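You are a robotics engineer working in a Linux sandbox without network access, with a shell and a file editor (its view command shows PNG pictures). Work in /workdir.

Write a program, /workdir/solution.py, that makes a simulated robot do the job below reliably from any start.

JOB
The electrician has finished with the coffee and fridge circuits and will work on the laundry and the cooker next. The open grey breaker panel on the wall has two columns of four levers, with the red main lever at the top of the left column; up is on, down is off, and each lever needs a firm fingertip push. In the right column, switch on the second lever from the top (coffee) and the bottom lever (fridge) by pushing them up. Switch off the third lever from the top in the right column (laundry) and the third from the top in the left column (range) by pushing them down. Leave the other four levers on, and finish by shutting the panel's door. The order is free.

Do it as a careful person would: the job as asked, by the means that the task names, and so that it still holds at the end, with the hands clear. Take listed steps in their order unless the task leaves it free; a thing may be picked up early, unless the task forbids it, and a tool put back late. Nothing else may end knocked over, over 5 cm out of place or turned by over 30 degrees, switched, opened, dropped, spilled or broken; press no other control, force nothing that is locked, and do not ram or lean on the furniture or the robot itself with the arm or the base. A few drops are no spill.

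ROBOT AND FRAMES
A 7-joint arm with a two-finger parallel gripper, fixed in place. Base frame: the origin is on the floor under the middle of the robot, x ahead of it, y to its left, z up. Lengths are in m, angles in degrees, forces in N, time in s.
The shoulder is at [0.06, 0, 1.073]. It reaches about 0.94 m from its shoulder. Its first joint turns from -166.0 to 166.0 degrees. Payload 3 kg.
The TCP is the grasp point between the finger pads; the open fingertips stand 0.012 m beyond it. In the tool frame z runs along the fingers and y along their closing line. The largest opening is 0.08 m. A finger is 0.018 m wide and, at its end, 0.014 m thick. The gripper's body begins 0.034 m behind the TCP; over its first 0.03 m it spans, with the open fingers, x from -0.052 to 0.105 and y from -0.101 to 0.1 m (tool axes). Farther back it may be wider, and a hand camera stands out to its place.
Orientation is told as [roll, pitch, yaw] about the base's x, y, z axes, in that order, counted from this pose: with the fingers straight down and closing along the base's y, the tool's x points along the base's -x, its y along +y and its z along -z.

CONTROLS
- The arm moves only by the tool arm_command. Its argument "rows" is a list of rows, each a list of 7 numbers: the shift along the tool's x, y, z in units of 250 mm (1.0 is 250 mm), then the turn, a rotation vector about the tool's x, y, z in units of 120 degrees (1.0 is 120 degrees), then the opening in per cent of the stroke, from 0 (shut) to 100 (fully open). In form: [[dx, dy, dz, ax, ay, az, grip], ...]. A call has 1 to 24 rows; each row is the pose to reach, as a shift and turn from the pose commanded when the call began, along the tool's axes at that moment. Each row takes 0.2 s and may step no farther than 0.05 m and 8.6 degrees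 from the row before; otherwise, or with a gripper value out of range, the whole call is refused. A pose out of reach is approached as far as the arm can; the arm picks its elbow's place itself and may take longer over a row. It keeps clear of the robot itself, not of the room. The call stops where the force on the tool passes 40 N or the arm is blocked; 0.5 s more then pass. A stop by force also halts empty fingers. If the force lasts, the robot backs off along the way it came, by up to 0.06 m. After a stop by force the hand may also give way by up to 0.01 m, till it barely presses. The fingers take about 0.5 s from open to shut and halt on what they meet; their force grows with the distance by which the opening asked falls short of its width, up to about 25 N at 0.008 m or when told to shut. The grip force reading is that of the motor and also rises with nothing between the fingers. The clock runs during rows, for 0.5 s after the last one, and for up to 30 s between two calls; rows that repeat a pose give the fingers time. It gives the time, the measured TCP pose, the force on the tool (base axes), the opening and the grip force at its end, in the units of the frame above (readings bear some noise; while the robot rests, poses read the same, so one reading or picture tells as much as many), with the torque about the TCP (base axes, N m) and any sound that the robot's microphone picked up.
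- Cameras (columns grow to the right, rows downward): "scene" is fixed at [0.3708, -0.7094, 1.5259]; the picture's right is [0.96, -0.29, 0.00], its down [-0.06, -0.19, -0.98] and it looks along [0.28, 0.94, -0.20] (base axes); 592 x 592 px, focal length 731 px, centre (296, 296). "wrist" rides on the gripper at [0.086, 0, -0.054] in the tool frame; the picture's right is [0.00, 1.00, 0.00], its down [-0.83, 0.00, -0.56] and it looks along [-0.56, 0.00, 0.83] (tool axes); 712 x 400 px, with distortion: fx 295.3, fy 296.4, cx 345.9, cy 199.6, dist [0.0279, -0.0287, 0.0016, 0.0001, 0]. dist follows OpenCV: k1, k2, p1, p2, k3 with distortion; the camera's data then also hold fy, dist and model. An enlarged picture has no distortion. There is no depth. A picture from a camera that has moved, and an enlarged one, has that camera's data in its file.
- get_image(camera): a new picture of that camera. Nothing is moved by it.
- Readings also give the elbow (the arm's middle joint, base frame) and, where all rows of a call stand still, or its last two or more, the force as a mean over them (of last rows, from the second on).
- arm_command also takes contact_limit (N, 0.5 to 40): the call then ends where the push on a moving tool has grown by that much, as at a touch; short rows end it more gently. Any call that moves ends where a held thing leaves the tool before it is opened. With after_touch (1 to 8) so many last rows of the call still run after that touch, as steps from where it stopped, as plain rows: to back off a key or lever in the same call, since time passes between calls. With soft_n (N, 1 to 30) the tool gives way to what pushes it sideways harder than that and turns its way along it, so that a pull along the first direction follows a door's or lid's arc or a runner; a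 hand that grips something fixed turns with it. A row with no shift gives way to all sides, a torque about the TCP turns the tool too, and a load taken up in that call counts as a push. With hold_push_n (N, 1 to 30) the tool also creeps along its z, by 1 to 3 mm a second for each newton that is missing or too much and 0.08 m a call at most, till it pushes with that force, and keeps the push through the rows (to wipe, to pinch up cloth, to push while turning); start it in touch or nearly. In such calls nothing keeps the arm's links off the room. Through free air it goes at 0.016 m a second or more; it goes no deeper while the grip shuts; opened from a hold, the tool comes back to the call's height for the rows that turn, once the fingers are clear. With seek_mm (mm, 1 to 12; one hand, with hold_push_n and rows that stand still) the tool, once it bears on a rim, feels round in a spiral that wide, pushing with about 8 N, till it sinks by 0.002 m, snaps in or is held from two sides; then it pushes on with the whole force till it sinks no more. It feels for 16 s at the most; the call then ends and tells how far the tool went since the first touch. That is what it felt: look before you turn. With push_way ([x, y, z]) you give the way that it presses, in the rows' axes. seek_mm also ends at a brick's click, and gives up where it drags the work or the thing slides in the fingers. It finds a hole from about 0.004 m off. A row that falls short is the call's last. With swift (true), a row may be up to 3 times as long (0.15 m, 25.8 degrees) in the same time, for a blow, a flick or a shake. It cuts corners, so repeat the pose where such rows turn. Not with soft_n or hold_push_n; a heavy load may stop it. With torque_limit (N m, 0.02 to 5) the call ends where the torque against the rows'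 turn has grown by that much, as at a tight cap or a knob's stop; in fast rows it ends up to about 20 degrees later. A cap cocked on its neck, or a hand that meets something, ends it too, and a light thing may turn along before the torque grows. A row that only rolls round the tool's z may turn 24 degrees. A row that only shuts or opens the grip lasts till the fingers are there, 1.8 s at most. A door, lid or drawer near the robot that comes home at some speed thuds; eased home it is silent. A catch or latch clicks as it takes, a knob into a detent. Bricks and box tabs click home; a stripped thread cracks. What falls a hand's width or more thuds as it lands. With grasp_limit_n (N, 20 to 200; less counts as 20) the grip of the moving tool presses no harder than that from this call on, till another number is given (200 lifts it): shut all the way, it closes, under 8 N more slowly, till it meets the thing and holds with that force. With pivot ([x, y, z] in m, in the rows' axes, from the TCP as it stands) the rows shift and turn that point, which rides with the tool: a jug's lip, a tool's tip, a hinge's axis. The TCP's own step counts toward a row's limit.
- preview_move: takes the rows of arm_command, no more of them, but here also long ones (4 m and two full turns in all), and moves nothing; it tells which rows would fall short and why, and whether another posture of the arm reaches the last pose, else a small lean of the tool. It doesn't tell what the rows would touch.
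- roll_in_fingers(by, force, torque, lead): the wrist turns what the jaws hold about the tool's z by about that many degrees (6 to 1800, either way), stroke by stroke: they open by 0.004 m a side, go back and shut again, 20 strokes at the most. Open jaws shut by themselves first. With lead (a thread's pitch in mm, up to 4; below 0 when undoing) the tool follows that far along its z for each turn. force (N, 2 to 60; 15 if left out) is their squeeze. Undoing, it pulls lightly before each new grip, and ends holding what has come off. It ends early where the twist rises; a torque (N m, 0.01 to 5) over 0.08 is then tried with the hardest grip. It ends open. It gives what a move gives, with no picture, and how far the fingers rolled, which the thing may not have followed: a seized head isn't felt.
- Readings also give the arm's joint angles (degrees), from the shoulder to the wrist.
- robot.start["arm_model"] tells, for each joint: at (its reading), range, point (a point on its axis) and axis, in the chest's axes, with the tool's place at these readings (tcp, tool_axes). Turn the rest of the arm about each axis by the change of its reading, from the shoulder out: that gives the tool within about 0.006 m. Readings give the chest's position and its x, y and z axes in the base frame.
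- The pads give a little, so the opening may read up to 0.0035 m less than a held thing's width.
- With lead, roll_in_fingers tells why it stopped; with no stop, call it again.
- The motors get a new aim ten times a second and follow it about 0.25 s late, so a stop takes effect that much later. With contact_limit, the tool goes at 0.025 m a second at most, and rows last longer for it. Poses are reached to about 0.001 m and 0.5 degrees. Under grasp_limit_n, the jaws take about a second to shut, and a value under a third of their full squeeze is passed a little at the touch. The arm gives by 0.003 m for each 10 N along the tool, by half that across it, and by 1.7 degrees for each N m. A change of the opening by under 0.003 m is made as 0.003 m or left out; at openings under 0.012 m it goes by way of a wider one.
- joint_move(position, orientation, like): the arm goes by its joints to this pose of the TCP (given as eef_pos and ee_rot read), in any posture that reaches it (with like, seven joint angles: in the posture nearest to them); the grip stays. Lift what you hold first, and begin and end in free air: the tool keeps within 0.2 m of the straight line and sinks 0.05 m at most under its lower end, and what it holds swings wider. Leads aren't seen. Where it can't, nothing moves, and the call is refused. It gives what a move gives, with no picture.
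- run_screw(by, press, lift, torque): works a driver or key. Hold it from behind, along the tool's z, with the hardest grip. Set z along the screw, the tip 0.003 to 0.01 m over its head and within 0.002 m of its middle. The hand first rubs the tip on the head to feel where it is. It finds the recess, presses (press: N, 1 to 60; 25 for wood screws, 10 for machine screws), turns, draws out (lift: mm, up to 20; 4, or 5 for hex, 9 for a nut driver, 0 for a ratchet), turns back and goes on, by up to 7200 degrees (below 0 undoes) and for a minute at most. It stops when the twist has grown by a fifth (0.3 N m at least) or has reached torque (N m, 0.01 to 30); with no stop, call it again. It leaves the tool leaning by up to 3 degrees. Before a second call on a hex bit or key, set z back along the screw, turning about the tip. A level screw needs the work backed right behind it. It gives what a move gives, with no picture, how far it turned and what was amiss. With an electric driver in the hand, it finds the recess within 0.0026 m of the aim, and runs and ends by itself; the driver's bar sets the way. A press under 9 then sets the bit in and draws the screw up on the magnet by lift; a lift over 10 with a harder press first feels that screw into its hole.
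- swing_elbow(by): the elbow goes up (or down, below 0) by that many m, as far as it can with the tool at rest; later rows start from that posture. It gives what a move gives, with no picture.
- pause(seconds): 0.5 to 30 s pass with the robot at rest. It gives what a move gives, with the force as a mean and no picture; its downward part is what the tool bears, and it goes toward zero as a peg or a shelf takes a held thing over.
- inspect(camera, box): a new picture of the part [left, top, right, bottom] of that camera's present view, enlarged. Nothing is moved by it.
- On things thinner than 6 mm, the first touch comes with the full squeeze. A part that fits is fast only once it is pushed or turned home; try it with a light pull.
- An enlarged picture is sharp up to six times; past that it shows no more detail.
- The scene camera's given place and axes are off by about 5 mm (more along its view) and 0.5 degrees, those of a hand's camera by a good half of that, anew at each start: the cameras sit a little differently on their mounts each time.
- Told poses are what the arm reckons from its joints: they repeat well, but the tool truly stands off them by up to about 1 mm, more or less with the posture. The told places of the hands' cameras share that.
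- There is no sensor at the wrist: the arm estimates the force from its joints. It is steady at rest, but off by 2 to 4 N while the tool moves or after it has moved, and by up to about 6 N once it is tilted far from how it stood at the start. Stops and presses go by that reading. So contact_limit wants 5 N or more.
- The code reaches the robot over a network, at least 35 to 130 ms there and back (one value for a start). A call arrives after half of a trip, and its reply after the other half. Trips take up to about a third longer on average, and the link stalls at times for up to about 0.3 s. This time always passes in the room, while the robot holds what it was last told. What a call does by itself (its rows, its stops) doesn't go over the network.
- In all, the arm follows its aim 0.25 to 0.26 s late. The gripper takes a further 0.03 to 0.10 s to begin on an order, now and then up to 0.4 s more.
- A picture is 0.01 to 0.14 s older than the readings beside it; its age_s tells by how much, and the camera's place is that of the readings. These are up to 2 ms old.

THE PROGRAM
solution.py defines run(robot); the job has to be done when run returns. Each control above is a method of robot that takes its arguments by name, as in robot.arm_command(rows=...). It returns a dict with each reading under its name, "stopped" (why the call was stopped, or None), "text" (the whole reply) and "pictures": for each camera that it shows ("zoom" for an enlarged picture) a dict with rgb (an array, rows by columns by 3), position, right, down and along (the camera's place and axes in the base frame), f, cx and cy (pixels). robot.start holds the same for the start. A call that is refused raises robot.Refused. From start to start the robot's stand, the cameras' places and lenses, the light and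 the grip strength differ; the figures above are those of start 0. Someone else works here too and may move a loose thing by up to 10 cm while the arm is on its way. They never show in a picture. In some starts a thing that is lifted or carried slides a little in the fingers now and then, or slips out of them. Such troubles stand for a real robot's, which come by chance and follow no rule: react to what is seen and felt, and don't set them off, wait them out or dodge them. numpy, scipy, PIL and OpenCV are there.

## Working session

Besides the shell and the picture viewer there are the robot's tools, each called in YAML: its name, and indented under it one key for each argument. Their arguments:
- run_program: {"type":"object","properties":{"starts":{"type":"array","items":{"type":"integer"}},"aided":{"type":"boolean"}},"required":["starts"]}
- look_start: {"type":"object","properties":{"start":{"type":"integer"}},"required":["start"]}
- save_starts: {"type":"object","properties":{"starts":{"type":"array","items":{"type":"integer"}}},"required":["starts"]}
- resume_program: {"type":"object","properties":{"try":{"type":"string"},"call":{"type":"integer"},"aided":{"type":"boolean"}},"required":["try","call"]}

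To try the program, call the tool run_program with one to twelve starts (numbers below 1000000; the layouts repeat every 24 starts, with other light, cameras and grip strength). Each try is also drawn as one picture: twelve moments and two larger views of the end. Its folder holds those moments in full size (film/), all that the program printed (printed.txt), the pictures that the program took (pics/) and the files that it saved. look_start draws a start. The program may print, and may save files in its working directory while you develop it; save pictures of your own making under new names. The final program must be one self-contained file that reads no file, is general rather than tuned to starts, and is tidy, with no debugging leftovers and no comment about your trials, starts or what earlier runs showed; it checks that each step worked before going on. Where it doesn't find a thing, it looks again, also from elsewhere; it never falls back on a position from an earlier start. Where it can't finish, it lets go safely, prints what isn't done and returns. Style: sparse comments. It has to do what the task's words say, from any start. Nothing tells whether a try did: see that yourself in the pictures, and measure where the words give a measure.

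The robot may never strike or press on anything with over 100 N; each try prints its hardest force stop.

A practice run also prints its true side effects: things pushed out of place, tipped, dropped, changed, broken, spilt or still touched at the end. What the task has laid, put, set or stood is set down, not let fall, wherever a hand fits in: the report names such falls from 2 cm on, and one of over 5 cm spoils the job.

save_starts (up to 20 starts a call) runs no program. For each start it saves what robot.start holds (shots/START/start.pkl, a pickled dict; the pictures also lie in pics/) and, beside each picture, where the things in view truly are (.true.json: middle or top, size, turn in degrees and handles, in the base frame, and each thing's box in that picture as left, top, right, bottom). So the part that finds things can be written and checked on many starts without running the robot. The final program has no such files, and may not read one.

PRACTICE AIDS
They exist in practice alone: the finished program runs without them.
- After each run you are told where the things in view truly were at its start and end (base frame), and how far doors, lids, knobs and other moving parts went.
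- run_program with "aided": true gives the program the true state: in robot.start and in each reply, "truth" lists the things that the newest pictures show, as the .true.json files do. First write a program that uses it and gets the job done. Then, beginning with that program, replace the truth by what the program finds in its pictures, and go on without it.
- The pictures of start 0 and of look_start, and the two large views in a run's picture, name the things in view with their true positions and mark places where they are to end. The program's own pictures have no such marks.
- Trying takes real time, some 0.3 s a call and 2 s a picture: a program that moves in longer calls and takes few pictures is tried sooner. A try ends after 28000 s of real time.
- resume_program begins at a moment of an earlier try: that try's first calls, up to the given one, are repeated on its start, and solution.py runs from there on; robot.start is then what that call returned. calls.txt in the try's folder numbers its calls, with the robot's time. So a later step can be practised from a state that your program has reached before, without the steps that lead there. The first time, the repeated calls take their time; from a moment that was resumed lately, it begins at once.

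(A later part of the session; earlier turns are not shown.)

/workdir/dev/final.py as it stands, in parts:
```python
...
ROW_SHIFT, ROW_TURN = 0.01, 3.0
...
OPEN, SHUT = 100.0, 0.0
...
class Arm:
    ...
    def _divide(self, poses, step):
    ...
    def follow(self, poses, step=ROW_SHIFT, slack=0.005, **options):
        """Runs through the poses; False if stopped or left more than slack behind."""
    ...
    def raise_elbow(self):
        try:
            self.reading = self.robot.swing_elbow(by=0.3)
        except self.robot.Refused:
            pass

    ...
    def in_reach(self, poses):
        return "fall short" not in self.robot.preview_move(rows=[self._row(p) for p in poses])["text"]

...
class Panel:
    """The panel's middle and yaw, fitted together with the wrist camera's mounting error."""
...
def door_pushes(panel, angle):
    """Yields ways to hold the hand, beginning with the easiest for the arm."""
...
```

View /workdir/runs/022_start110/film.png

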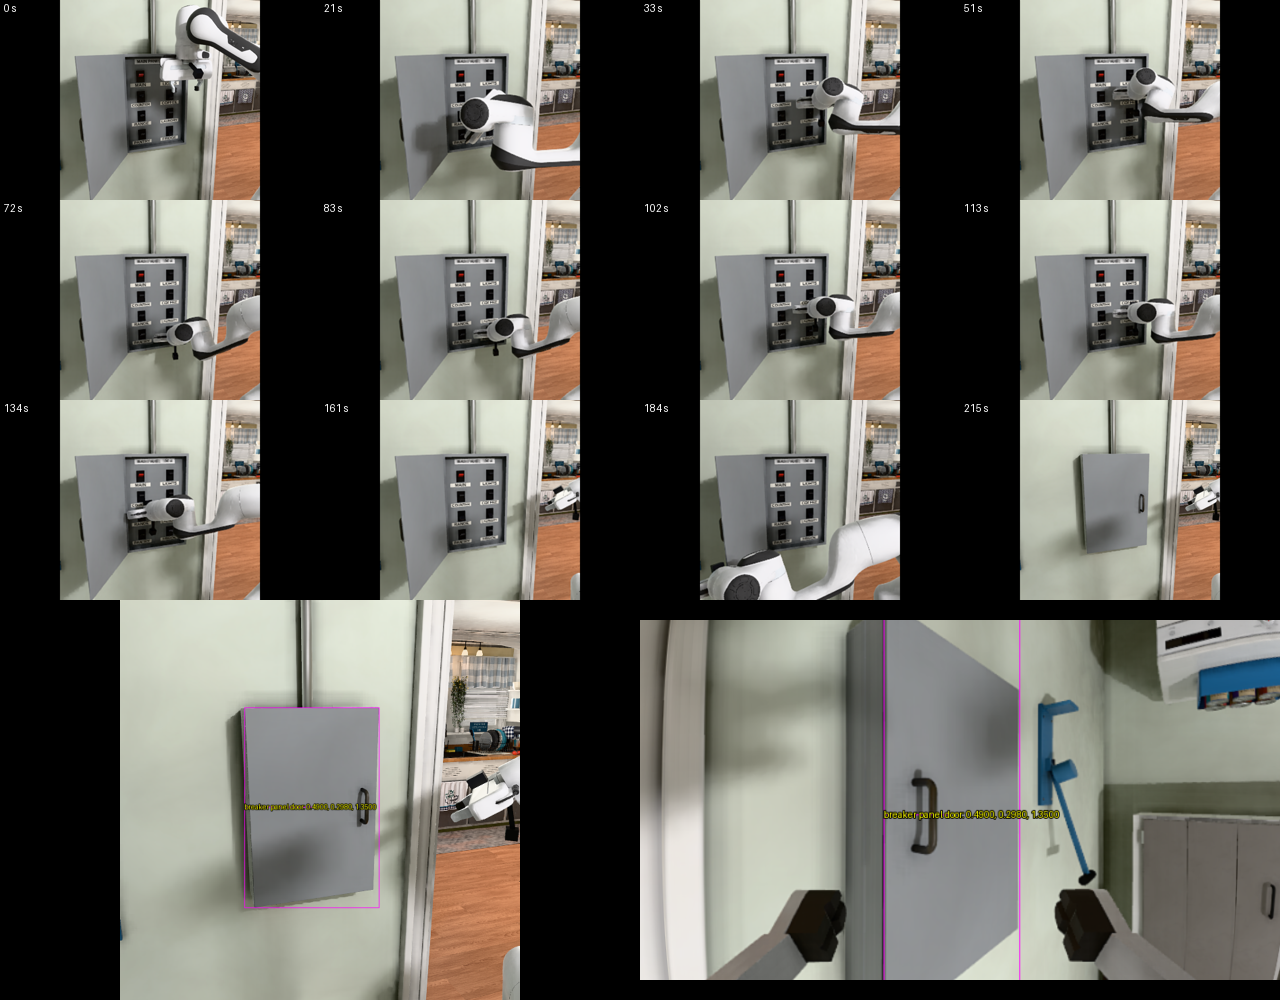

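View /workdir/runs/022_start105/film.png

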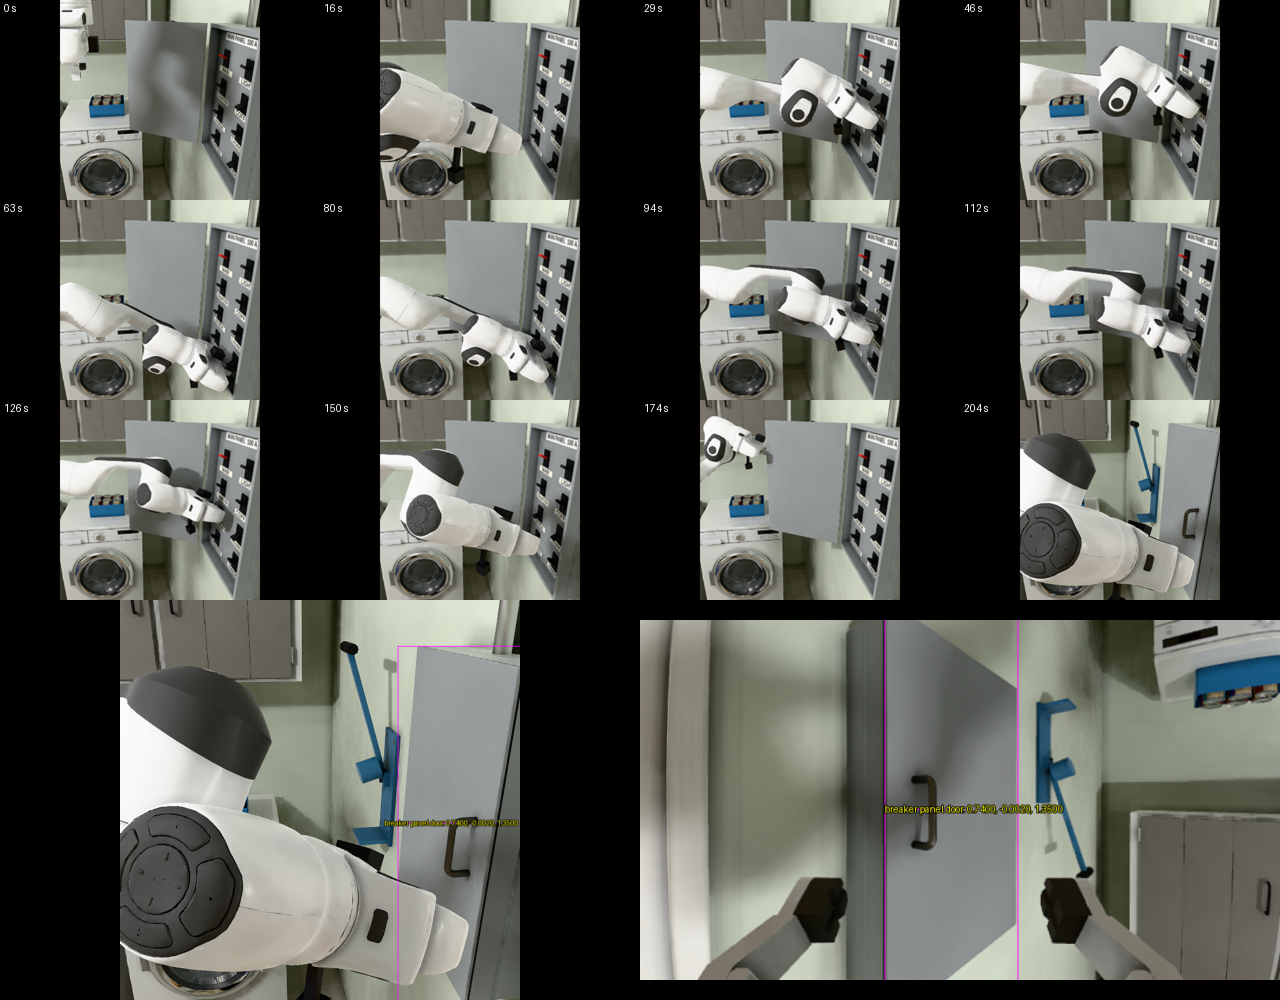

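run_program:
  starts: [112,113,114,115,116,117,118,119,120,121,122,123]

```text
start 112: the program ran to its end; ended at 187 s after 119 calls; force stops 0; side effects: none; picture: runs/023_start112/film.png
truly, at the start (base frame, m): coffee breaker middle [0.765, -0.025, 1.378], turned to -25.0 degrees (shut -25.0, open 25.0); fridge breaker middle [0.765, -0.025, 1.178], turned to -25.0 degrees (shut -25.0, open 25.0); laundry breaker middle [0.765, -0.025, 1.292], turned to 25.0 degrees (shut -25.0, open 25.0); range breaker middle [0.766, 0.125, 1.292], turned to 25.0 degrees (shut -25.0, open 25.0); breaker panel door middle [0.594, 0.291, 1.35], turned to 120.0 degrees (shut 0.0, open 120.0)
truly, at the end (base frame, m): coffee breaker middle [0.765, -0.025, 1.392], turned to 25.0 degrees (shut -25.0, open 25.0); fridge breaker middle [0.765, -0.025, 1.192], turned to 25.0 degrees (shut -25.0, open 25.0); laundry breaker middle [0.765, -0.025, 1.278], turned to -25.0 degrees (shut -25.0, open 25.0); range breaker middle [0.766, 0.125, 1.278], turned to -25.0 degrees (shut -25.0, open 25.0); breaker panel door middle [0.594, 0.291, 1.35], turned to 120.0 degrees (shut 0.0, open 120.0); main breaker middle [0.766, 0.125, 1.492], turned to 25.0 degrees (shut -25.0, open 25.0); counter breaker middle [0.766, 0.125, 1.392], turned to 25.0 degrees (shut -25.0, open 25.0)
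truly, parts that move: coffee breaker turns from -25 (shut) to 25 (open) degrees: -25 at the start, -25 to 25 on the way, 25 at the end; fridge breaker turns from -25 (shut) to 25 (open) degrees: -25 at the start, -25 to 25 on the way, 25 at the end; laundry breaker turns from -25 (shut) to 25 (open) degrees: 25 at the start, -25 to 25 on the way, -25 at the end; range breaker turns from -25 (shut) to 25 (open) degrees: 25 at the start, -25 to 25 on the way, -25 at the end; breaker panel door turns from 0 (shut) to 120 (open) degrees: 120 at the start, 120 to 120 on the way, 120 at the end; counter breaker turns from -25 (shut) to 25 (open) degrees: 25 at the start, 25 to 25 on the way, 25 at the end; main breaker turns from -25 (shut) to 25 (open) degrees: 25 at the start, 25 to 25 on the way, 25 at the end; lights breaker turns from -25 (shut) to 25 (open) degrees: 25 at the start, 25 to 25 on the way, 25 at the end
Not done: shutting the door. Reason: the arm met something (stopped in row 20: the arm was blocked (arm near the robot's body); the commanded pose is now the measured one)

start 113: the program ran to its end; ended at 222 s after 129 calls; force stops 0; side effects: none; picture: runs/023_start113/film.png
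truly, at the start (base frame, m): coffee breaker middle [0.765, 0.025, 1.378], turned to -25.0 degrees (shut -25.0, open 25.0); fridge breaker middle [0.765, 0.025, 1.178], turned to -25.0 degrees (shut -25.0, open 25.0); laundry breaker middle [0.765, 0.025, 1.292], turned to 25.0 degrees (shut -25.0, open 25.0); range breaker middle [0.765, 0.175, 1.292], turned to 25.0 degrees (shut -25.0, open 25.0); breaker panel door middle [0.594, 0.342, 1.35], turned to 120.0 degrees (shut 0.0, open 120.0); lights breaker middle [0.765, 0.025, 1.492], turned to 25.0 degrees (shut -25.0, open 25.0)
truly, at the end (base frame, m): breaker panel door middle [0.74, 0.098, 1.35], turned to -0.0 degrees (shut 0.0, open 120.0)
truly, parts that move: coffee breaker turns from -25 (shut) to 25 (open) degrees: -25 at the start, -25 to 25 on the way, 25 at the end; fridge breaker turns from -25 (shut) to 25 (open) degrees: -25 at the start, -25 to 25 on the way, 25 at the end; laundry breaker turns from -25 (shut) to 25 (open) degrees: 25 at the start, -25 to 25 on the way, -25 at the end; range breaker turns from -25 (shut) to 25 (open) degrees: 25 at the start, -25 to 25 on the way, -25 at the end; breaker panel door turns from 0 (shut) to 120 (open) degrees: 120 at the start, -0 to 120 on the way, -0 at the end; lights breaker turns from -25 (shut) to 25 (open) degrees: 25 at the start, 25 to 25 on the way, 25 at the end; counter breaker turns from -25 (shut) to 25 (open) degrees: 25 at the start, 25 to 25 on the way, 25 at the end; main breaker turns from -25 (shut) to 25 (open) degrees: 25 at the start, 25 to 25 on the way, 25 at the end
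Done: coffee and fridge are on, laundry and range are off, the door is shut.

start 114: the program ran to its end; ended at 207 s after 128 calls; force stops 0; side effects: none; picture: runs/023_start114/film.png
truly, at the start (base frame, m): coffee breaker middle [0.765, -0.025, 1.378], turned to -25.0 degrees (shut -25.0, open 25.0); fridge breaker middle [0.765, -0.025, 1.178], turned to -25.0 degrees (shut -25.0, open 25.0); laundry breaker middle [0.765, -0.025, 1.292], turned to 25.0 degrees (shut -25.0, open 25.0); range breaker middle [0.765, 0.125, 1.292], turned to 25.0 degrees (shut -25.0, open 25.0); breaker panel door middle [0.594, 0.292, 1.35], turned to 120.0 degrees (shut 0.0, open 120.0)
truly, at the end (base frame, m): breaker panel door middle [0.74, 0.048, 1.35], turned to -0.0 degrees (shut 0.0, open 120.0)
truly, parts that move: coffee breaker turns from -25 (shut) to 25 (open) degrees: -25 at the start, -25 to 25 on the way, 25 at the end; fridge breaker turns from -25 (shut) to 25 (open) degrees: -25 at the start, -25 to 25 on the way, 25 at the end; laundry breaker turns from -25 (shut) to 25 (open) degrees: 25 at the start, -25 to 25 on the way, -25 at the end; range breaker turns from -25 (shut) to 25 (open) degrees: 25 at the start, -25 to 25 on the way, -25 at the end; breaker panel door turns from 0 (shut) to 120 (open) degrees: 120 at the start, -0 to 120 on the way, -0 at the end; lights breaker turns from -25 (shut) to 25 (open) degrees: 25 at the start, 25 to 25 on the way, 25 at the end; counter breaker turns from -25 (shut) to 25 (open) degrees: 25 at the start, 25 to 25 on the way, 25 at the end; main breaker turns from -25 (shut) to 25 (open) degrees: 25 at the start, 25 to 25 on the way, 25 at the end
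Done: coffee and fridge are on, laundry and range are off, the door is shut.

start 115: the program ran to its end; ended at 211 s after 129 calls; force stops 0; side effects: none; picture: runs/023_start115/film.png
truly, at the start (base frame, m): coffee breaker middle [0.765, 0.025, 1.378], turned to -25.0 degrees (shut -25.0, open 25.0); fridge breaker middle [0.765, 0.025, 1.178], turned to -25.0 degrees (shut -25.0, open 25.0); laundry breaker middle [0.765, 0.025, 1.292], turned to 25.0 degrees (shut -25.0, open 25.0); range breaker middle [0.765, 0.175, 1.292], turned to 25.0 degrees (shut -25.0, open 25.0); breaker panel door middle [0.594, 0.342, 1.35], turned to 120.0 degrees (shut 0.0, open 120.0); main breaker middle [0.765, 0.175, 1.492], turned to 25.0 degrees (shut -25.0, open 25.0); counter breaker middle [0.765, 0.175, 1.392], turned to 25.0 degrees (shut -25.0, open 25.0); lights breaker middle [0.765, 0.025, 1.492], turned to 25.0 degrees (shut -25.0, open 25.0)
truly, at the end (base frame, m): breaker panel door middle [0.74, 0.098, 1.35], turned to -0.0 degrees (shut 0.0, open 120.0)
truly, parts that move: coffee breaker turns from -25 (shut) to 25 (open) degrees: -25 at the start, -25 to 25 on the way, 25 at the end; fridge breaker turns from -25 (shut) to 25 (open) degrees: -25 at the start, -25 to 25 on the way, 25 at the end; laundry breaker turns from -25 (shut) to 25 (open) degrees: 25 at the start, -25 to 25 on the way, -25 at the end; range breaker turns from -25 (shut) to 25 (open) degrees: 25 at the start, -25 to 25 on the way, -25 at the end; breaker panel door turns from 0 (shut) to 120 (open) degrees: 120 at the start, -0 to 120 on the way, -0 at the end; main breaker turns from -25 (shut) to 25 (open) degrees: 25 at the start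, 25 to 25 on the way, 25 at the end; counter breaker turns from -25 (shut) to 25 (open) degrees: 25 at the start, 25 to 25 on the way, 25 at the end; lights breaker turns from -25 (shut) to 25 (open) degrees: 25 at the start, 25 to 25 on the way, 25 at the end
Done: coffee and fridge are on, laundry and range are off, the door is shut.

start 116: the program ran to its end; ended at 211 s after 127 calls; force stops 0; side effects: none; picture: runs/023_start116/film.png
truly, at the start (base frame, m): coffee breaker middle [0.765, -0.025, 1.378], turned to -25.0 degrees (shut -25.0, open 25.0); fridge breaker middle [0.765, -0.025, 1.178], turned to -25.0 degrees (shut -25.0, open 25.0); laundry breaker middle [0.765, -0.025, 1.292], turned to 25.0 degrees (shut -25.0, open 25.0); range breaker middle [0.765, 0.125, 1.292], turned to 25.0 degrees (shut -25.0, open 25.0); breaker panel door middle [0.594, 0.292, 1.35], turned to 120.0 degrees (shut 0.0, open 120.0); lights breaker middle [0.765, -0.025, 1.492], turned to 25.0 degrees (shut -25.0, open 25.0)
truly, at the end (base frame, m): breaker panel door middle [0.74, 0.048, 1.35], turned to -0.0 degrees (shut 0.0, open 120.0)
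truly, parts that move: coffee breaker turns from -25 (shut) to 25 (open) degrees: -25 at the start, -25 to 25 on the way, 25 at the end; fridge breaker turns from -25 (shut) to 25 (open) degrees: -25 at the start, -25 to 25 on the way, 25 at the end; laundry breaker turns from -25 (shut) to 25 (open) degrees: 25 at the start, -25 to 25 on the way, -25 at the end; range breaker turns from -25 (shut) to 25 (open) degrees: 25 at the start, -25 to 25 on the way, -25 at the end; breaker panel door turns from 0 (shut) to 120 (open) degrees: 120 at the start, -0 to 120 on the way, -0 at the end; lights breaker turns from -25 (shut) to 25 (open) degrees: 25 at the start, 25 to 25 on the way, 25 at the end; counter breaker turns from -25 (shut) to 25 (open) degrees: 25 at the start, 25 to 25 on the way, 25 at the end; main breaker turns from -25 (shut) to 25 (open) degrees: 25 at the start, 25 to 25 on the way, 25 at the end
Done: coffee and fridge are on, laundry and range are off, the door is shut.

start 117: the program ran to its end; ended at 219 s after 129 calls; force stops 0; side effects: none; picture: runs/023_start117/film.png
truly, at the start (base frame, m): coffee breaker middle [0.765, -0.025, 1.378], turned to -25.0 degrees (shut -25.0, open 25.0); fridge breaker middle [0.765, -0.025, 1.178], turned to -25.0 degrees (shut -25.0, open 25.0); laundry breaker middle [0.765, -0.025, 1.292], turned to 25.0 degrees (shut -25.0, open 25.0); range breaker middle [0.765, 0.125, 1.292], turned to 25.0 degrees (shut -25.0, open 25.0); breaker panel door middle [0.594, 0.292, 1.35], turned to 120.0 degrees (shut 0.0, open 120.0)
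truly, at the end (base frame, m): breaker panel door middle [0.74, 0.048, 1.35], turned to -0.0 degrees (shut 0.0, open 120.0)
truly, parts that move: coffee breaker turns from -25 (shut) to 25 (open) degrees: -25 at the start, -25 to 25 on the way, 25 at the end; fridge breaker turns from -25 (shut) to 25 (open) degrees: -25 at the start, -25 to 25 on the way, 25 at the end; laundry breaker turns from -25 (shut) to 25 (open) degrees: 25 at the start, -25 to 25 on the way, -25 at the end; range breaker turns from -25 (shut) to 25 (open) degrees: 25 at the start, -25 to 25 on the way, -25 at the end; breaker panel door turns from 0 (shut) to 120 (open) degrees: 120 at the start, -0 to 120 on the way, -0 at the end; lights breaker turns from -25 (shut) to 25 (open) degrees: 25 at the start, 25 to 25 on the way, 25 at the end; counter breaker turns from -25 (shut) to 25 (open) degrees: 25 at the start, 25 to 25 on the way, 25 at the end; main breaker turns from -25 (shut) to 25 (open) degrees: 25 at the start, 25 to 25 on the way, 25 at the end
Done: coffee and fridge are on, laundry and range are off, the door is shut.

start 118: the program ran to its end; ended at 211 s after 128 calls; force stops 0; side effects: none; picture: runs/023_start118/film.png
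truly, at the start (base frame, m): coffee breaker middle [0.765, -0.025, 1.378], turned to -25.0 degrees (shut -25.0, open 25.0); fridge breaker middle [0.765, -0.025, 1.178], turned to -25.0 degrees (shut -25.0, open 25.0); laundry breaker middle [0.765, -0.025, 1.292], turned to 25.0 degrees (shut -25.0, open 25.0); range breaker middle [0.766, 0.125, 1.292], turned to 25.0 degrees (shut -25.0, open 25.0); breaker panel door middle [0.594, 0.291, 1.35], turned to 120.0 degrees (shut 0.0, open 120.0); lights breaker middle [0.765, -0.025, 1.492], turned to 25.0 degrees (shut -25.0, open 25.0); main breaker middle [0.766, 0.125, 1.492], turned to 25.0 degrees (shut -25.0, open 25.0); counter breaker middle [0.766, 0.125, 1.392], turned to 25.0 degrees (shut -25.0, open 25.0)
truly, at the end (base frame, m): breaker panel door middle [0.74, 0.048, 1.35], turned to -0.0 degrees (shut 0.0, open 120.0)
truly, parts that move: coffee breaker turns from -25 (shut) to 25 (open) degrees: -25 at the start, -25 to 25 on the way, 25 at the end; fridge breaker turns from -25 (shut) to 25 (open) degrees: -25 at the start, -25 to 25 on the way, 25 at the end; laundry breaker turns from -25 (shut) to 25 (open) degrees: 25 at the start, -25 to 25 on the way, -25 at the end; range breaker turns from -25 (shut) to 25 (open) degrees: 25 at the start, -25 to 25 on the way, -25 at the end; breaker panel door turns from 0 (shut) to 120 (open) degrees: 120 at the start, -0 to 120 on the way, -0 at the end; lights breaker turns from -25 (shut) to 25 (open) degrees: 25 at the start, 25 to 25 on the way, 25 at the end; main breaker turns from -25 (shut) to 25 (open) degrees: 25 at the start, 25 to 25 on the way, 25 at the end; counter breaker turns from -25 (shut) to 25 (open) degrees: 25 at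 the start, 25 to 25 on the way, 25 at the end
Done: coffee and fridge are on, laundry and range are off, the door is shut.

start 119: the program ran to its end; ended at 207 s after 126 calls; force stops 0; side effects: none; picture: runs/023_start119/film.png
truly, at the start (base frame, m): coffee breaker middle [0.765, -0.025, 1.378], turned to -25.0 degrees (shut -25.0, open 25.0); fridge breaker middle [0.765, -0.025, 1.178], turned to -25.0 degrees (shut -25.0, open 25.0); laundry breaker middle [0.765, -0.025, 1.292], turned to 25.0 degrees (shut -25.0, open 25.0); range breaker middle [0.766, 0.125, 1.292], turned to 25.0 degrees (shut -25.0, open 25.0); breaker panel door middle [0.594, 0.291, 1.35], turned to 120.0 degrees (shut 0.0, open 120.0); lights breaker middle [0.765, -0.025, 1.492], turned to 25.0 degrees (shut -25.0, open 25.0)
truly, at the end (base frame, m): breaker panel door middle [0.74, 0.048, 1.35], turned to -0.0 degrees (shut 0.0, open 120.0)
truly, parts that move: coffee breaker turns from -25 (shut) to 25 (open) degrees: -25 at the start, -25 to 25 on the way, 25 at the end; fridge breaker turns from -25 (shut) to 25 (open) degrees: -25 at the start, -25 to 25 on the way, 25 at the end; laundry breaker turns from -25 (shut) to 25 (open) degrees: 25 at the start, -25 to 25 on the way, -25 at the end; range breaker turns from -25 (shut) to 25 (open) degrees: 25 at the start, -25 to 25 on the way, -25 at the end; breaker panel door turns from 0 (shut) to 120 (open) degrees: 120 at the start, -0 to 120 on the way, -0 at the end; lights breaker turns from -25 (shut) to 25 (open) degrees: 25 at the start, 25 to 25 on the way, 25 at the end; counter breaker turns from -25 (shut) to 25 (open) degrees: 25 at the start, 25 to 25 on the way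, 25 at the end; main breaker turns from -25 (shut) to 25 (open) degrees: 25 at the start, 25 to 25 on the way, 25 at the end
Done: coffee and fridge are on, laundry and range are off, the door is shut.

start 120: the program ran to its end; ended at 225 s after 129 calls; force stops 0; side effects: none; picture: runs/023_start120/film.png
truly, at the start (base frame, m): coffee breaker middle [0.765, -0.075, 1.378], turned to -25.0 degrees (shut -25.0, open 25.0); fridge breaker middle [0.765, -0.075, 1.178], turned to -25.0 degrees (shut -25.0, open 25.0); laundry breaker middle [0.765, -0.075, 1.292], turned to 25.0 degrees (shut -25.0, open 25.0); range breaker middle [0.765, 0.075, 1.292], turned to 25.0 degrees (shut -25.0, open 25.0); breaker panel door middle [0.594, 0.242, 1.35], turned to 120.0 degrees (shut 0.0, open 120.0)
truly, at the end (base frame, m): breaker panel door middle [0.74, -0.002, 1.35], turned to -0.0 degrees (shut 0.0, open 120.0)
truly, parts that move: coffee breaker turns from -25 (shut) to 25 (open) degrees: -25 at the start, -25 to 25 on the way, 25 at the end; fridge breaker turns from -25 (shut) to 25 (open) degrees: -25 at the start, -25 to 25 on the way, 25 at the end; laundry breaker turns from -25 (shut) to 25 (open) degrees: 25 at the start, -25 to 25 on the way, -25 at the end; range breaker turns from -25 (shut) to 25 (open) degrees: 25 at the start, -25 to 25 on the way, -25 at the end; breaker panel door turns from 0 (shut) to 120 (open) degrees: 120 at the start, -0 to 120 on the way, -0 at the end; lights breaker turns from -25 (shut) to 25 (open) degrees: 25 at the start, 25 to 25 on the way, 25 at the end; counter breaker turns from -25 (shut) to 25 (open) degrees: 25 at the start, 25 to 25 on the way, 25 at the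 end; main breaker turns from -25 (shut) to 25 (open) degrees: 25 at the start, 25 to 25 on the way, 25 at the end
Done: coffee and fridge are on, laundry and range are off, the door is shut.

start 121: the program ran to its end; ended at 205 s after 127 calls; force stops 0; side effects: none; picture: runs/023_start121/film.png
truly, at the start (base frame, m): coffee breaker middle [0.766, 0.025, 1.378], turned to -25.0 degrees (shut -25.0, open 25.0); fridge breaker middle [0.766, 0.025, 1.178], turned to -25.0 degrees (shut -25.0, open 25.0); laundry breaker middle [0.766, 0.025, 1.292], turned to 25.0 degrees (shut -25.0, open 25.0); range breaker middle [0.766, 0.175, 1.292], turned to 25.0 degrees (shut -25.0, open 25.0); breaker panel door middle [0.594, 0.341, 1.35], turned to 120.0 degrees (shut 0.0, open 120.0); lights breaker middle [0.766, 0.025, 1.492], turned to 25.0 degrees (shut -25.0, open 25.0)
truly, at the end (base frame, m): breaker panel door middle [0.74, 0.098, 1.35], turned to -0.0 degrees (shut 0.0, open 120.0)
truly, parts that move: coffee breaker turns from -25 (shut) to 25 (open) degrees: -25 at the start, -25 to 25 on the way, 25 at the end; fridge breaker turns from -25 (shut) to 25 (open) degrees: -25 at the start, -25 to 25 on the way, 25 at the end; laundry breaker turns from -25 (shut) to 25 (open) degrees: 25 at the start, -25 to 25 on the way, -25 at the end; range breaker turns from -25 (shut) to 25 (open) degrees: 25 at the start, -25 to 25 on the way, -25 at the end; breaker panel door turns from 0 (shut) to 120 (open) degrees: 120 at the start, -0 to 120 on the way, -0 at the end; lights breaker turns from -25 (shut) to 25 (open) degrees: 25 at the start, 25 to 25 on the way, 25 at the end; counter breaker turns from -25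 (shut) to 25 (open) degrees: 25 at the start, 25 to 25 on the way, 25 at the end; main breaker turns from -25 (shut) to 25 (open) degrees: 25 at the start, 25 to 25 on the way, 25 at the end
Done: coffee and fridge are on, laundry and range are off, the door is shut.

start 122: the program ran to its end; ended at 220 s after 130 calls; force stops 0; side effects: none; picture: runs/023_start122/film.png
truly, at the start (base frame, m): coffee breaker middle [0.765, -0.025, 1.378], turned to -25.0 degrees (shut -25.0, open 25.0); fridge breaker middle [0.765, -0.025, 1.178], turned to -25.0 degrees (shut -25.0, open 25.0); laundry breaker middle [0.765, -0.025, 1.292], turned to 25.0 degrees (shut -25.0, open 25.0); range breaker middle [0.765, 0.125, 1.292], turned to 25.0 degrees (shut -25.0, open 25.0); breaker panel door middle [0.594, 0.292, 1.35], turned to 120.0 degrees (shut 0.0, open 120.0); lights breaker middle [0.765, -0.025, 1.492], turned to 25.0 degrees (shut -25.0, open 25.0)
truly, at the end (base frame, m): breaker panel door middle [0.74, 0.048, 1.35], turned to -0.0 degrees (shut 0.0, open 120.0)
truly, parts that move: coffee breaker turns from -25 (shut) to 25 (open) degrees: -25 at the start, -25 to 25 on the way, 25 at the end; fridge breaker turns from -25 (shut) to 25 (open) degrees: -25 at the start, -25 to 25 on the way, 25 at the end; laundry breaker turns from -25 (shut) to 25 (open) degrees: 25 at the start, -25 to 25 on the way, -25 at the end; range breaker turns from -25 (shut) to 25 (open) degrees: 25 at the start, -25 to 25 on the way, -25 at the end; breaker panel door turns from 0 (shut) to 120 (open) degrees: 120 at the start, -0 to 120 on the way, -0 at the end; lights breaker turns from -25 (shut) to 25 (open) degrees: 25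 at the start, 25 to 25 on the way, 25 at the end; counter breaker turns from -25 (shut) to 25 (open) degrees: 25 at the start, 25 to 25 on the way, 25 at the end; main breaker turns from -25 (shut) to 25 (open) degrees: 25 at the start, 25 to 25 on the way, 25 at the end
Done: coffee and fridge are on, laundry and range are off, the door is shut.

start 123: the program ran to its end; ended at 218 s after 130 calls; force stops 0; side effects: none; picture: runs/023_start123/film.png
truly, at the start (base frame, m): coffee breaker middle [0.765, -0.075, 1.378], turned to -25.0 degrees (shut -25.0, open 25.0); fridge breaker middle [0.765, -0.075, 1.178], turned to -25.0 degrees (shut -25.0, open 25.0); laundry breaker middle [0.765, -0.075, 1.292], turned to 25.0 degrees (shut -25.0, open 25.0); range breaker middle [0.765, 0.075, 1.292], turned to 25.0 degrees (shut -25.0, open 25.0); breaker panel door middle [0.594, 0.242, 1.35], turned to 120.0 degrees (shut 0.0, open 120.0); lights breaker middle [0.765, -0.075, 1.492], turned to 25.0 degrees (shut -25.0, open 25.0)
truly, at the end (base frame, m): breaker panel door middle [0.74, -0.002, 1.35], turned to -0.0 degrees (shut 0.0, open 120.0)
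truly, parts that move: coffee breaker turns from -25 (shut) to 25 (open) degrees: -25 at the start, -25 to 25 on the way, 25 at the end; fridge breaker turns from -25 (shut) to 25 (open) degrees: -25 at the start, -25 to 25 on the way, 25 at the end; laundry breaker turns from -25 (shut) to 25 (open) degrees: 25 at the start, -25 to 25 on the way, -25 at the end; range breaker turns from -25 (shut) to 25 (open) degrees: 25 at the start, -25 to 25 on the way, -25 at the end; breaker panel door turns from 0 (shut) to 120 (open) degrees: 120 at the start, -0 to 120 on the way, -0 at the end; lights breaker turns from -25 (shut) to 25 (open) degrees: 25 at the start, 25 to 25 on the way, 25 at the end; counter breaker turns from -25 (shut) to 25 (open) degrees: 25 at the start, 25 to 25 on the way, 25 at the end; main breaker turns from -25 (shut) to 25 (open) degrees: 25 at the start, 25 to 25 on the way, 25 at the end
Done: coffee and fridge are on, laundry and range are off, the door is shut.
```

```bash
cd /workdir && tail -22 runs/023_start112/calls.txt | cut -c1-400; ls runs/023_start112
```

```text
98 147.4 s arm_command
99 148.7 s arm_command
100 149.9 s arm_command
101 151.1 s arm_command
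102 152.4 s arm_command
103 153.6 s arm_command
104 154.8 s arm_command
105 156.3 s arm_command
106 156.4 s preview_move
107 158.6 s arm_command
108 158.8 s preview_move
109 164.2 s arm_command
110 168.1 s arm_command
111 168.2 s get_image
112 168.6 s preview_move
113 169.9 s arm_command
114 170.0 s get_image
115 172.3 s swing_elbow
116 172.5 s preview_move
117 177.9 s arm_command
118 182.7 s arm_command
119 186.6 s arm_command
calls.txt
film
film.png
pics
printed.txt
solution.py
```

View /workdir/runs/023_start112/film.png

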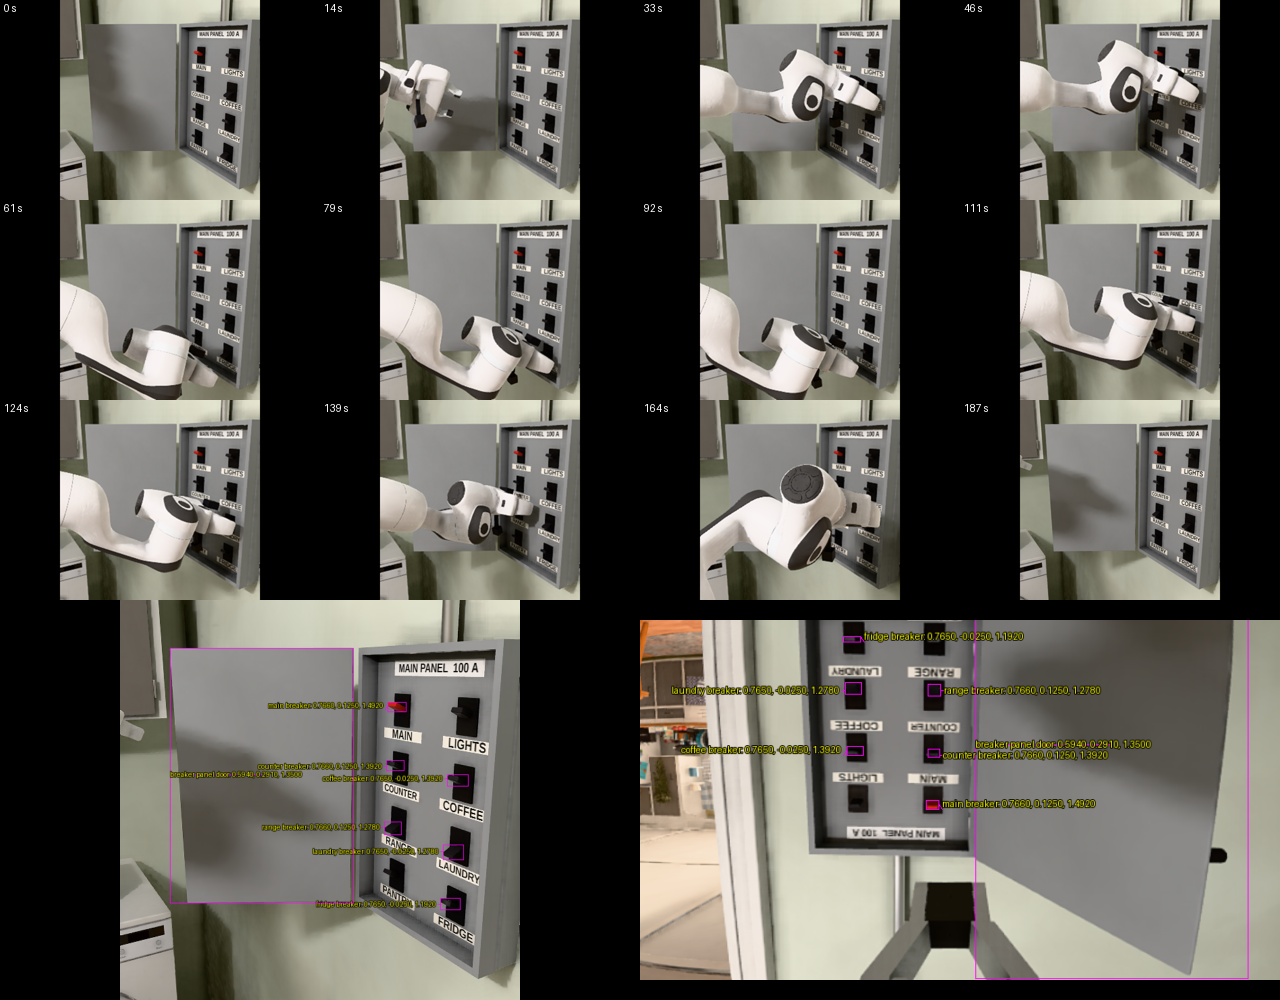

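```bash
cd /workdir && cat > dev/resume_tail.py <<'EOF'


def run(robot):
    print({k: v for k, v in robot.start.items() if k in ("joint angles", "elbow", "eef_pos")})
    r = robot.pause(seconds=0.5)
    class R:
        Refused = robot.Refused
        start = dict(r, pictures=robot.get_image(camera="wrist")["pictures"])
        def __getattr__(self, n):
            def call(**k):
                x = getattr(robot, n)(**k)
                if n == "preview_move": print(n, x["text"])
                else: print(n, x["t"], x["eef_pos"], x["joint angles"], x["elbow"], x["force"], x["stopped"])
                if x.get("stopped"): print(x["text"])
                return x
            return call
    arm = Arm(R())
    print(r["joint angles"], r["elbow"])
    panel = Panel([0.781, 0.049, 1.334, 0, 0, 0, 0, 0, 0, 0])
    arm.raise_elbow()
    push = next(door_pushes(panel, 119.75))
    print(push.height, push.yaw, push.dip)
    arm.grip = SHUT
    entry = push.entry(119.75)
    arm.in_reach(entry)
    path = arm._divide([entry[0]] * 3, ROW_SHIFT)
    print(len(path))
    arm.follow(path[:24], step=0.011)
    for i in range(24, len(path), 3):
        if not arm.follow(path[i:i + 3], step=0.011): break
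EOF
cat dev/final.py dev/resume_tail.py > solution.py; grep -v preview runs/021_start93/trace.txt | tail -22 | cut -c1-190
```

```text
arm_command 141.6 [0.7469, 0.1213, 1.2953] [0.3, -3.7, 16.1] [123.9, -7.4, -114.3, 115.3, -15.5, -11.1, 7.0] [0.1642, -0.02, 1.3819] []
arm_command 142.8 [0.747, 0.1214, 1.2931] [0.9, -4.6, 16.4] [125.1, -7.4, -115.6, 115.5, -15.2, -11.5, 6.7] [0.1648, -0.0191, 1.3823] []
arm_command 144.0 [0.7472, 0.1214, 1.2907] [4.4, -2.1, 17.8] [126.0, -7.5, -116.5, 115.7, -15.0, -11.9, 6.4] [0.1658, -0.0201, 1.3808] []
arm_command 145.2 [0.7472, 0.1214, 1.2904] [-0.8, -3.6, 23.1] [127.6, -7.5, -118.0, 115.8, -14.5, -12.3, 5.9] [0.166, -0.0178, 1.381] []
arm_command 146.3 [0.7471, 0.1214, 1.2904] [0.0, -3.9, 26.8] [128.5, -7.4, -118.9, 115.9, -14.1, -12.8, 5.7] [0.1671, -0.0181, 1.3809] []
arm_command 147.7 [0.7482, 0.1218, 1.2952] [0.3, -1.2, -1.7] [122.2, -7.9, -112.3, 114.9, -15.6, -9.7, 6.9] [0.1639, -0.0222, 1.3819] []
arm_command 150.0 [0.689, 0.1213, 1.2946] [0.9, -0.5, -1.0] [49.5, -8.4, -42.5, 125.3, -29.0, -11.9, 20.7] [0.1119, -0.026, 1.3941] []
arm_command 155.5 [0.601, -0.0937, 1.3457] [1.5, 0.4, -0.8] [70.7, -64.5, -58.7, 120.2, -32.7, 41.2, -22.7] [0.0381, -0.2749, 1.2479] []
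arm_command 159.3 [0.5501, -0.2197, 1.3754] [-0.2, 2.2, 0.1] [73.3, -70.2, -56.6, 97.8, -25.2, 75.4, -40.7] [0.045, -0.2899, 1.2231] []
arm_command 161.1 [0.5495, -0.2191, 1.3752] [0.1, 1.7, 0.0] [73.1, -70.3, -56.5, 98.0, -25.2, 75.3, -40.7] [0.0441, -0.2899, 1.2222] []
swing_elbow 163.4 [0.5496, -0.2188, 1.3752] [0.3, -0.1, 0.4] [27.2, -15.8, -58.9, 96.2, 41.9, 83.6, -83.2] [0.0519, -0.083, 1.3889] ['out of reach, approached as far as the arm can: row 1']
arm_command 168.9 [0.4697, -0.0001, 1.4094] [1.2, -2.2, 0.2] [0.0, -49.4, -3.5, 135.1, 28.3, 40.5, -37.9] [-0.1259, -0.005, 1.3409] []
arm_command 174.9 [0.3884, 0.2199, 1.4449] [2.6, -0.4, 0.4] [0.1, -54.7, 26.5, 128.0, -14.5, 48.2, 39.5] [-0.155, 0.0368, 1.3159] []
arm_command 177.1 [0.3683, 0.2744, 1.453] [2.7, 0.2, -2.8] [0.8, -49.5, 34.1, 118.7, -23.3, 59.5, 54.4] [-0.137, 0.0431, 1.3301] []
arm_command 182.3 [0.4749, 0.4014, 1.4529] [0.2, 0.7, -0.8] [-23.8, -23.4, 64.6, 91.6, -35.9, 64.7, 66.6] [0.0049, 0.1061, 1.377] []
arm_command 187.7 [0.4247, 0.2101, 1.4535] [4.2, 1.6, -1.7] [1.0, -46.9, 25.8, 122.7, -26.4, 51.2, 50.6] [-0.121, 0.0329, 1.343] []
arm_command 193.1 [0.4857, 0.0314, 1.4539] [1.5, 0.0, -0.8] [6.2, -45.9, 0.9, 129.8, -28.5, 36.1, 32.3] [-0.108, -0.0169, 1.352] []
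arm_command 198.5 [0.6435, -0.0786, 1.4537] [0.8, -0.6, -0.8] [28.2, -22.2, -30.5, 111.1, -11.3, 23.5, 0.4] [0.0332, -0.0621, 1.3919] []
arm_command 200.5 [0.6956, -0.0887, 1.4534] [-0.5, -0.6, 0.1] [34.6, -12.4, -38.6, 102.0, -1.0, 23.1, -7.2] [0.0849, -0.0451, 1.3949] []
arm_command 204.1 [0.7191, -0.0905, 1.4534] [1.7, -1.0, -0.1] [36.8, -7.0, -42.1, 97.1, 6.1, 23.7, -11.8] [0.1109, -0.031, 1.3941] ['heard: click']
arm_command 207.8 [0.647, -0.0904, 1.4874] [3.2, -1.8, 0.6] [32.4, -20.8, -34.3, 104.0, -10.4, 28.5, -1.3] [0.0441, -0.0649, 1.393] []
arm_command 212.9 [0.5507, -0.22, 1.3752] [-1.0, -0.1, 1.0] [60.3, -50.2, -63.8, 98.3, 0.8, 71.6, -57.5] [0.016, -0.2272, 1.3032] []
```

resume_program:
  try: "023_start112"
  call: 114

```text
start 112: the program ran to its end; ended at 193 s after 16 calls; force stops 0; side effects: none; picture: runs/024_start112/film.png
truly, at the start (base frame, m): coffee breaker middle [0.765, -0.025, 1.378], turned to -25.0 degrees (shut -25.0, open 25.0); fridge breaker middle [0.765, -0.025, 1.178], turned to -25.0 degrees (shut -25.0, open 25.0); laundry breaker middle [0.765, -0.025, 1.292], turned to 25.0 degrees (shut -25.0, open 25.0); range breaker middle [0.766, 0.125, 1.292], turned to 25.0 degrees (shut -25.0, open 25.0); breaker panel door middle [0.594, 0.291, 1.35], turned to 120.0 degrees (shut 0.0, open 120.0)
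truly, at the end (base frame, m): coffee breaker middle [0.765, -0.025, 1.392], turned to 25.0 degrees (shut -25.0, open 25.0); fridge breaker middle [0.765, -0.025, 1.192], turned to 25.0 degrees (shut -25.0, open 25.0); laundry breaker middle [0.765, -0.025, 1.278], turned to -25.0 degrees (shut -25.0, open 25.0); range breaker middle [0.766, 0.125, 1.278], turned to -25.0 degrees (shut -25.0, open 25.0); breaker panel door middle [0.594, 0.291, 1.35], turned to 120.0 degrees (shut 0.0, open 120.0); main breaker middle [0.766, 0.125, 1.492], turned to 25.0 degrees (shut -25.0, open 25.0); counter breaker middle [0.766, 0.125, 1.392], turned to 25.0 degrees (shut -25.0, open 25.0)
truly, parts that move: coffee breaker turns from -25 (shut) to 25 (open) degrees: -25 at the start, -25 to 25 on the way, 25 at the end; fridge breaker turns from -25 (shut) to 25 (open) degrees: -25 at the start, -25 to 25 on the way, 25 at the end; laundry breaker turns from -25 (shut) to 25 (open) degrees: 25 at the start, -25 to 25 on the way, -25 at the end; range breaker turns from -25 (shut) to 25 (open) degrees: 25 at the start, -25 to 25 on the way, -25 at the end; breaker panel door turns from 0 (shut) to 120 (open) degrees: 120 at the start, 120 to 120 on the way, 120 at the end; counter breaker turns from -25 (shut) to 25 (open) degrees: 25 at the start, 25 to 25 on the way, 25 at the end; main breaker turns from -25 (shut) to 25 (open) degrees: 25 at the start, 25 to 25 on the way, 25 at the end; lights breaker turns from -25 (shut) to 25 (open) degrees: 25 at the start, 25 to 25 on the way, 25 at the end
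{'eef_pos': [0.5517, -0.2192, 1.3765], 'joint angles': [73.4, -69.9, -56.6, 97.5, -25.2, 75.4, -40.7], 'elbow': [0.046, -0.289, 1.2239]}
[73.4, -69.9, -56.6, 97.5, -25.2, 75.4, -40.7] [0.046, -0.289, 1.2239]
swing_elbow 173.5 [0.5519, -0.2192, 1.3767] [26.9, -15.4, -58.7, 95.9, 42.1, 83.3, -83.3] [0.0541, -0.0821, 1.389] [0.8, 1.4, -0.6] None
0.115 -15 25
preview_move every row is in reach
56
arm_command 179.0 [0.4704, -0.0001, 1.4113] [-0.1, -49.0, -3.5, 134.4, 28.0, 41.2, -37.5] [-0.125, -0.0048, 1.342] [0.7, 2.1, 1.5] None
arm_command 180.3 [0.4606, 0.0276, 1.4157] [-3.1, -51.4, 2.4, 136.1, 27.1, 39.1, -30.7] [-0.1351, 0.0139, 1.3339] [1.0, 1.8, 0.4] None
arm_command 181.7 [0.4499, 0.0546, 1.4209] [-5.2, -53.8, 7.4, 137.1, 24.7, 37.8, -23.0] [-0.145, 0.0289, 1.3262] [1.1, 2.1, 0.7] None
arm_command 182.9 [0.4402, 0.0822, 1.4245] [-4.4, -55.4, 10.6, 137.6, 18.7, 36.5, -12.5] [-0.1521, 0.0321, 1.319] [0.3, 1.0, 0.6] None
arm_command 184.2 [0.4303, 0.1099, 1.4297] [-3.9, -56.6, 13.9, 137.3, 12.7, 36.3, -2.3] [-0.158, 0.0351, 1.3141] [0.1, 0.7, 2.2] None
arm_command 185.7 [0.42, 0.1375, 1.4338] [-3.1, -57.1, 17.1, 136.1, 5.0, 37.6, 9.1] [-0.161, 0.0362, 1.311] [0.8, 2.8, 1.0] None
arm_command 186.9 [0.4094, 0.1647, 1.4379] [-2.1, -57.0, 20.0, 134.1, -1.5, 40.2, 19.5] [-0.162, 0.036, 1.3103] [1.9, 2.3, 1.2] None
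arm_command 188.2 [0.3995, 0.1921, 1.4423] [-1.4, -56.2, 23.3, 131.2, -8.0, 43.8, 29.7] [-0.1602, 0.038, 1.3121] [1.2, 1.4, 0.9] None
arm_command 189.4 [0.3887, 0.2197, 1.4467] [-0.3, -54.7, 26.5, 127.7, -13.5, 48.2, 38.7] [-0.155, 0.0379, 1.3161] [1.7, 1.0, 1.5] None
arm_command 190.6 [0.3795, 0.2469, 1.4511] [-0.8, -52.7, 30.6, 123.2, -17.3, 53.4, 45.9] [-0.148, 0.045, 1.321] [0.8, 1.0, 0.1] None
arm_command 191.8 [0.3682, 0.2744, 1.4554] [0.6, -49.4, 34.1, 118.3, -22.7, 59.7, 54.1] [-0.136, 0.044, 1.3299] [0.8, 1.6, 0.6] None
arm_command 192.9 [0.3682, 0.2743, 1.4555] [0.7, -49.5, 34.0, 118.3, -22.7, 59.6, 54.0] [-0.136, 0.044, 1.3299] [0.6, 1.6, 0.7] None
```

```bash
cd /workdir && cat > solution.py <<'EOF'
def run(robot):
    print(robot.start["text"])
    print({k: v for k, v in robot.start.items() if k not in ("pictures", "text", "arm_model")})
    print(robot.pause(seconds=0.5)["text"])
EOF
```

```text
(no output)
```

resume_program:
  try: "023_start112"
  call: 118

```text
start 112: the program ran to its end; ended at 184 s after 1 calls; force stops 0; side effects: none; picture: runs/025_start112/film.png
truly, at the start (base frame, m): coffee breaker middle [0.765, -0.025, 1.378], turned to -25.0 degrees (shut -25.0, open 25.0); fridge breaker middle [0.765, -0.025, 1.178], turned to -25.0 degrees (shut -25.0, open 25.0); laundry breaker middle [0.765, -0.025, 1.292], turned to 25.0 degrees (shut -25.0, open 25.0); range breaker middle [0.766, 0.125, 1.292], turned to 25.0 degrees (shut -25.0, open 25.0); breaker panel door middle [0.594, 0.291, 1.35], turned to 120.0 degrees (shut 0.0, open 120.0)
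truly, at the end (base frame, m): coffee breaker middle [0.765, -0.025, 1.392], turned to 25.0 degrees (shut -25.0, open 25.0); fridge breaker middle [0.765, -0.025, 1.192], turned to 25.0 degrees (shut -25.0, open 25.0); laundry breaker middle [0.765, -0.025, 1.278], turned to -25.0 degrees (shut -25.0, open 25.0); range breaker middle [0.766, 0.125, 1.278], turned to -25.0 degrees (shut -25.0, open 25.0); breaker panel door middle [0.594, 0.291, 1.35], turned to 120.0 degrees (shut 0.0, open 120.0); counter breaker middle [0.766, 0.125, 1.392], turned to 25.0 degrees (shut -25.0, open 25.0); main breaker middle [0.766, 0.125, 1.492], turned to 25.0 degrees (shut -25.0, open 25.0); lights breaker middle [0.765, -0.025, 1.492], turned to 25.0 degrees (shut -25.0, open 25.0); pantry breaker middle [0.766, 0.125, 1.192], turned to 25.0 degrees (shut -25.0, open 25.0)
truly, parts that move: coffee breaker turns from -25 (shut) to 25 (open) degrees: -25 at the start, -25 to 25 on the way, 25 at the end; fridge breaker turns from -25 (shut) to 25 (open) degrees: -25 at the start, -25 to 25 on the way, 25 at the end; laundry breaker turns from -25 (shut) to 25 (open) degrees: 25 at the start, -25 to 25 on the way, -25 at the end; range breaker turns from -25 (shut) to 25 (open) degrees: 25 at the start, -25 to 25 on the way, -25 at the end; breaker panel door turns from 0 (shut) to 120 (open) degrees: 120 at the start, 120 to 120 on the way, 120 at the end; lights breaker turns from -25 (shut) to 25 (open) degrees: 25 at the start, 25 to 25 on the way, 25 at the end; counter breaker turns from -25 (shut) to 25 (open) degrees: 25 at the start, 25 to 25 on the way, 25 at the end; main breaker turns from -25 (shut) to 25 (open) degrees: 25 at the start, 25 to 25 on the way, 25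 at the end
t: 182.7
eef_pos: [0.4113, 0.1631, 1.4373]
ee_rot: [-1.7, -63.0, 1.0]
force: [0.1, 1.2, 0.7]
torque: [-0.11, 0.26, -0.08]
opening: 0.0
gripper_force: 22.8
joint angles: [-2.7, -57.1, 20.2, 134.4, -0.9, 39.5, 19.0]
elbow: [-0.1622, 0.039, 1.31]
joints allow a turn about the tool's z of: [0.0, -270.0]
chest position: [-0.0001, -0.0001, 1.073]
chest axes: [[1.0, 0.0, 0.0], [0.0, 1.0, 0.0001], [0.0, -0.0001, 1.0]]
stops so far: 1
stopped in row 20: the arm was blocked (arm near the robot's body); the commanded pose is now the measured one
{'stopped': "stopped in row 20: the arm was blocked (arm near the robot's body); the commanded pose is now the measured one", 't': 182.7, 'eef_pos': [0.4113, 0.1631, 1.4373], 'ee_rot': [-1.7, -63.0, 1.0], 'force': [0.1, 1.2, 0.7], 'torque': [-0.11, 0.26, -0.08], 'opening': 0.0, 'gripper_force': 22.8, 'joint angles': [-2.7, -57.1, 20.2, 134.4, -0.9, 39.5, 19.0], 'elbow': [-0.1622, 0.039, 1.31], "joints allow a turn about the tool's z of": [0.0, -270.0], 'chest position': [-0.0001, -0.0001, 1.073], 'chest axes': [[1.0, 0.0, 0.0], [0.0, 1.0, 0.0001], [0.0, -0.0001, 1.0]], 'stops so far': 1, 'stopped in row 20': "the arm was blocked (arm near the robot's body); the commanded pose is now the measured one"}
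t: 183.8
eef_pos: [0.4113, 0.1629, 1.4373]
ee_rot: [-1.8, -63.0, 1.0]
force: [0.1, 1.2, 0.7]
mean force: [0.12, 1.2, 0.72]
torque: [-0.09, 0.25, -0.09]
opening: 0.0
gripper_force: 22.2
joint angles: [-2.8, -57.1, 20.1, 134.4, -0.8, 39.5, 19.0]
elbow: [-0.1622, 0.039, 1.31]
chest position: [-0.0001, 0.0, 1.073]
chest axes: [[1.0, 0.0, 0.0], [0.0, 1.0, 0.0], [0.0, 0.0, 1.0]]
stops so far: 1
```

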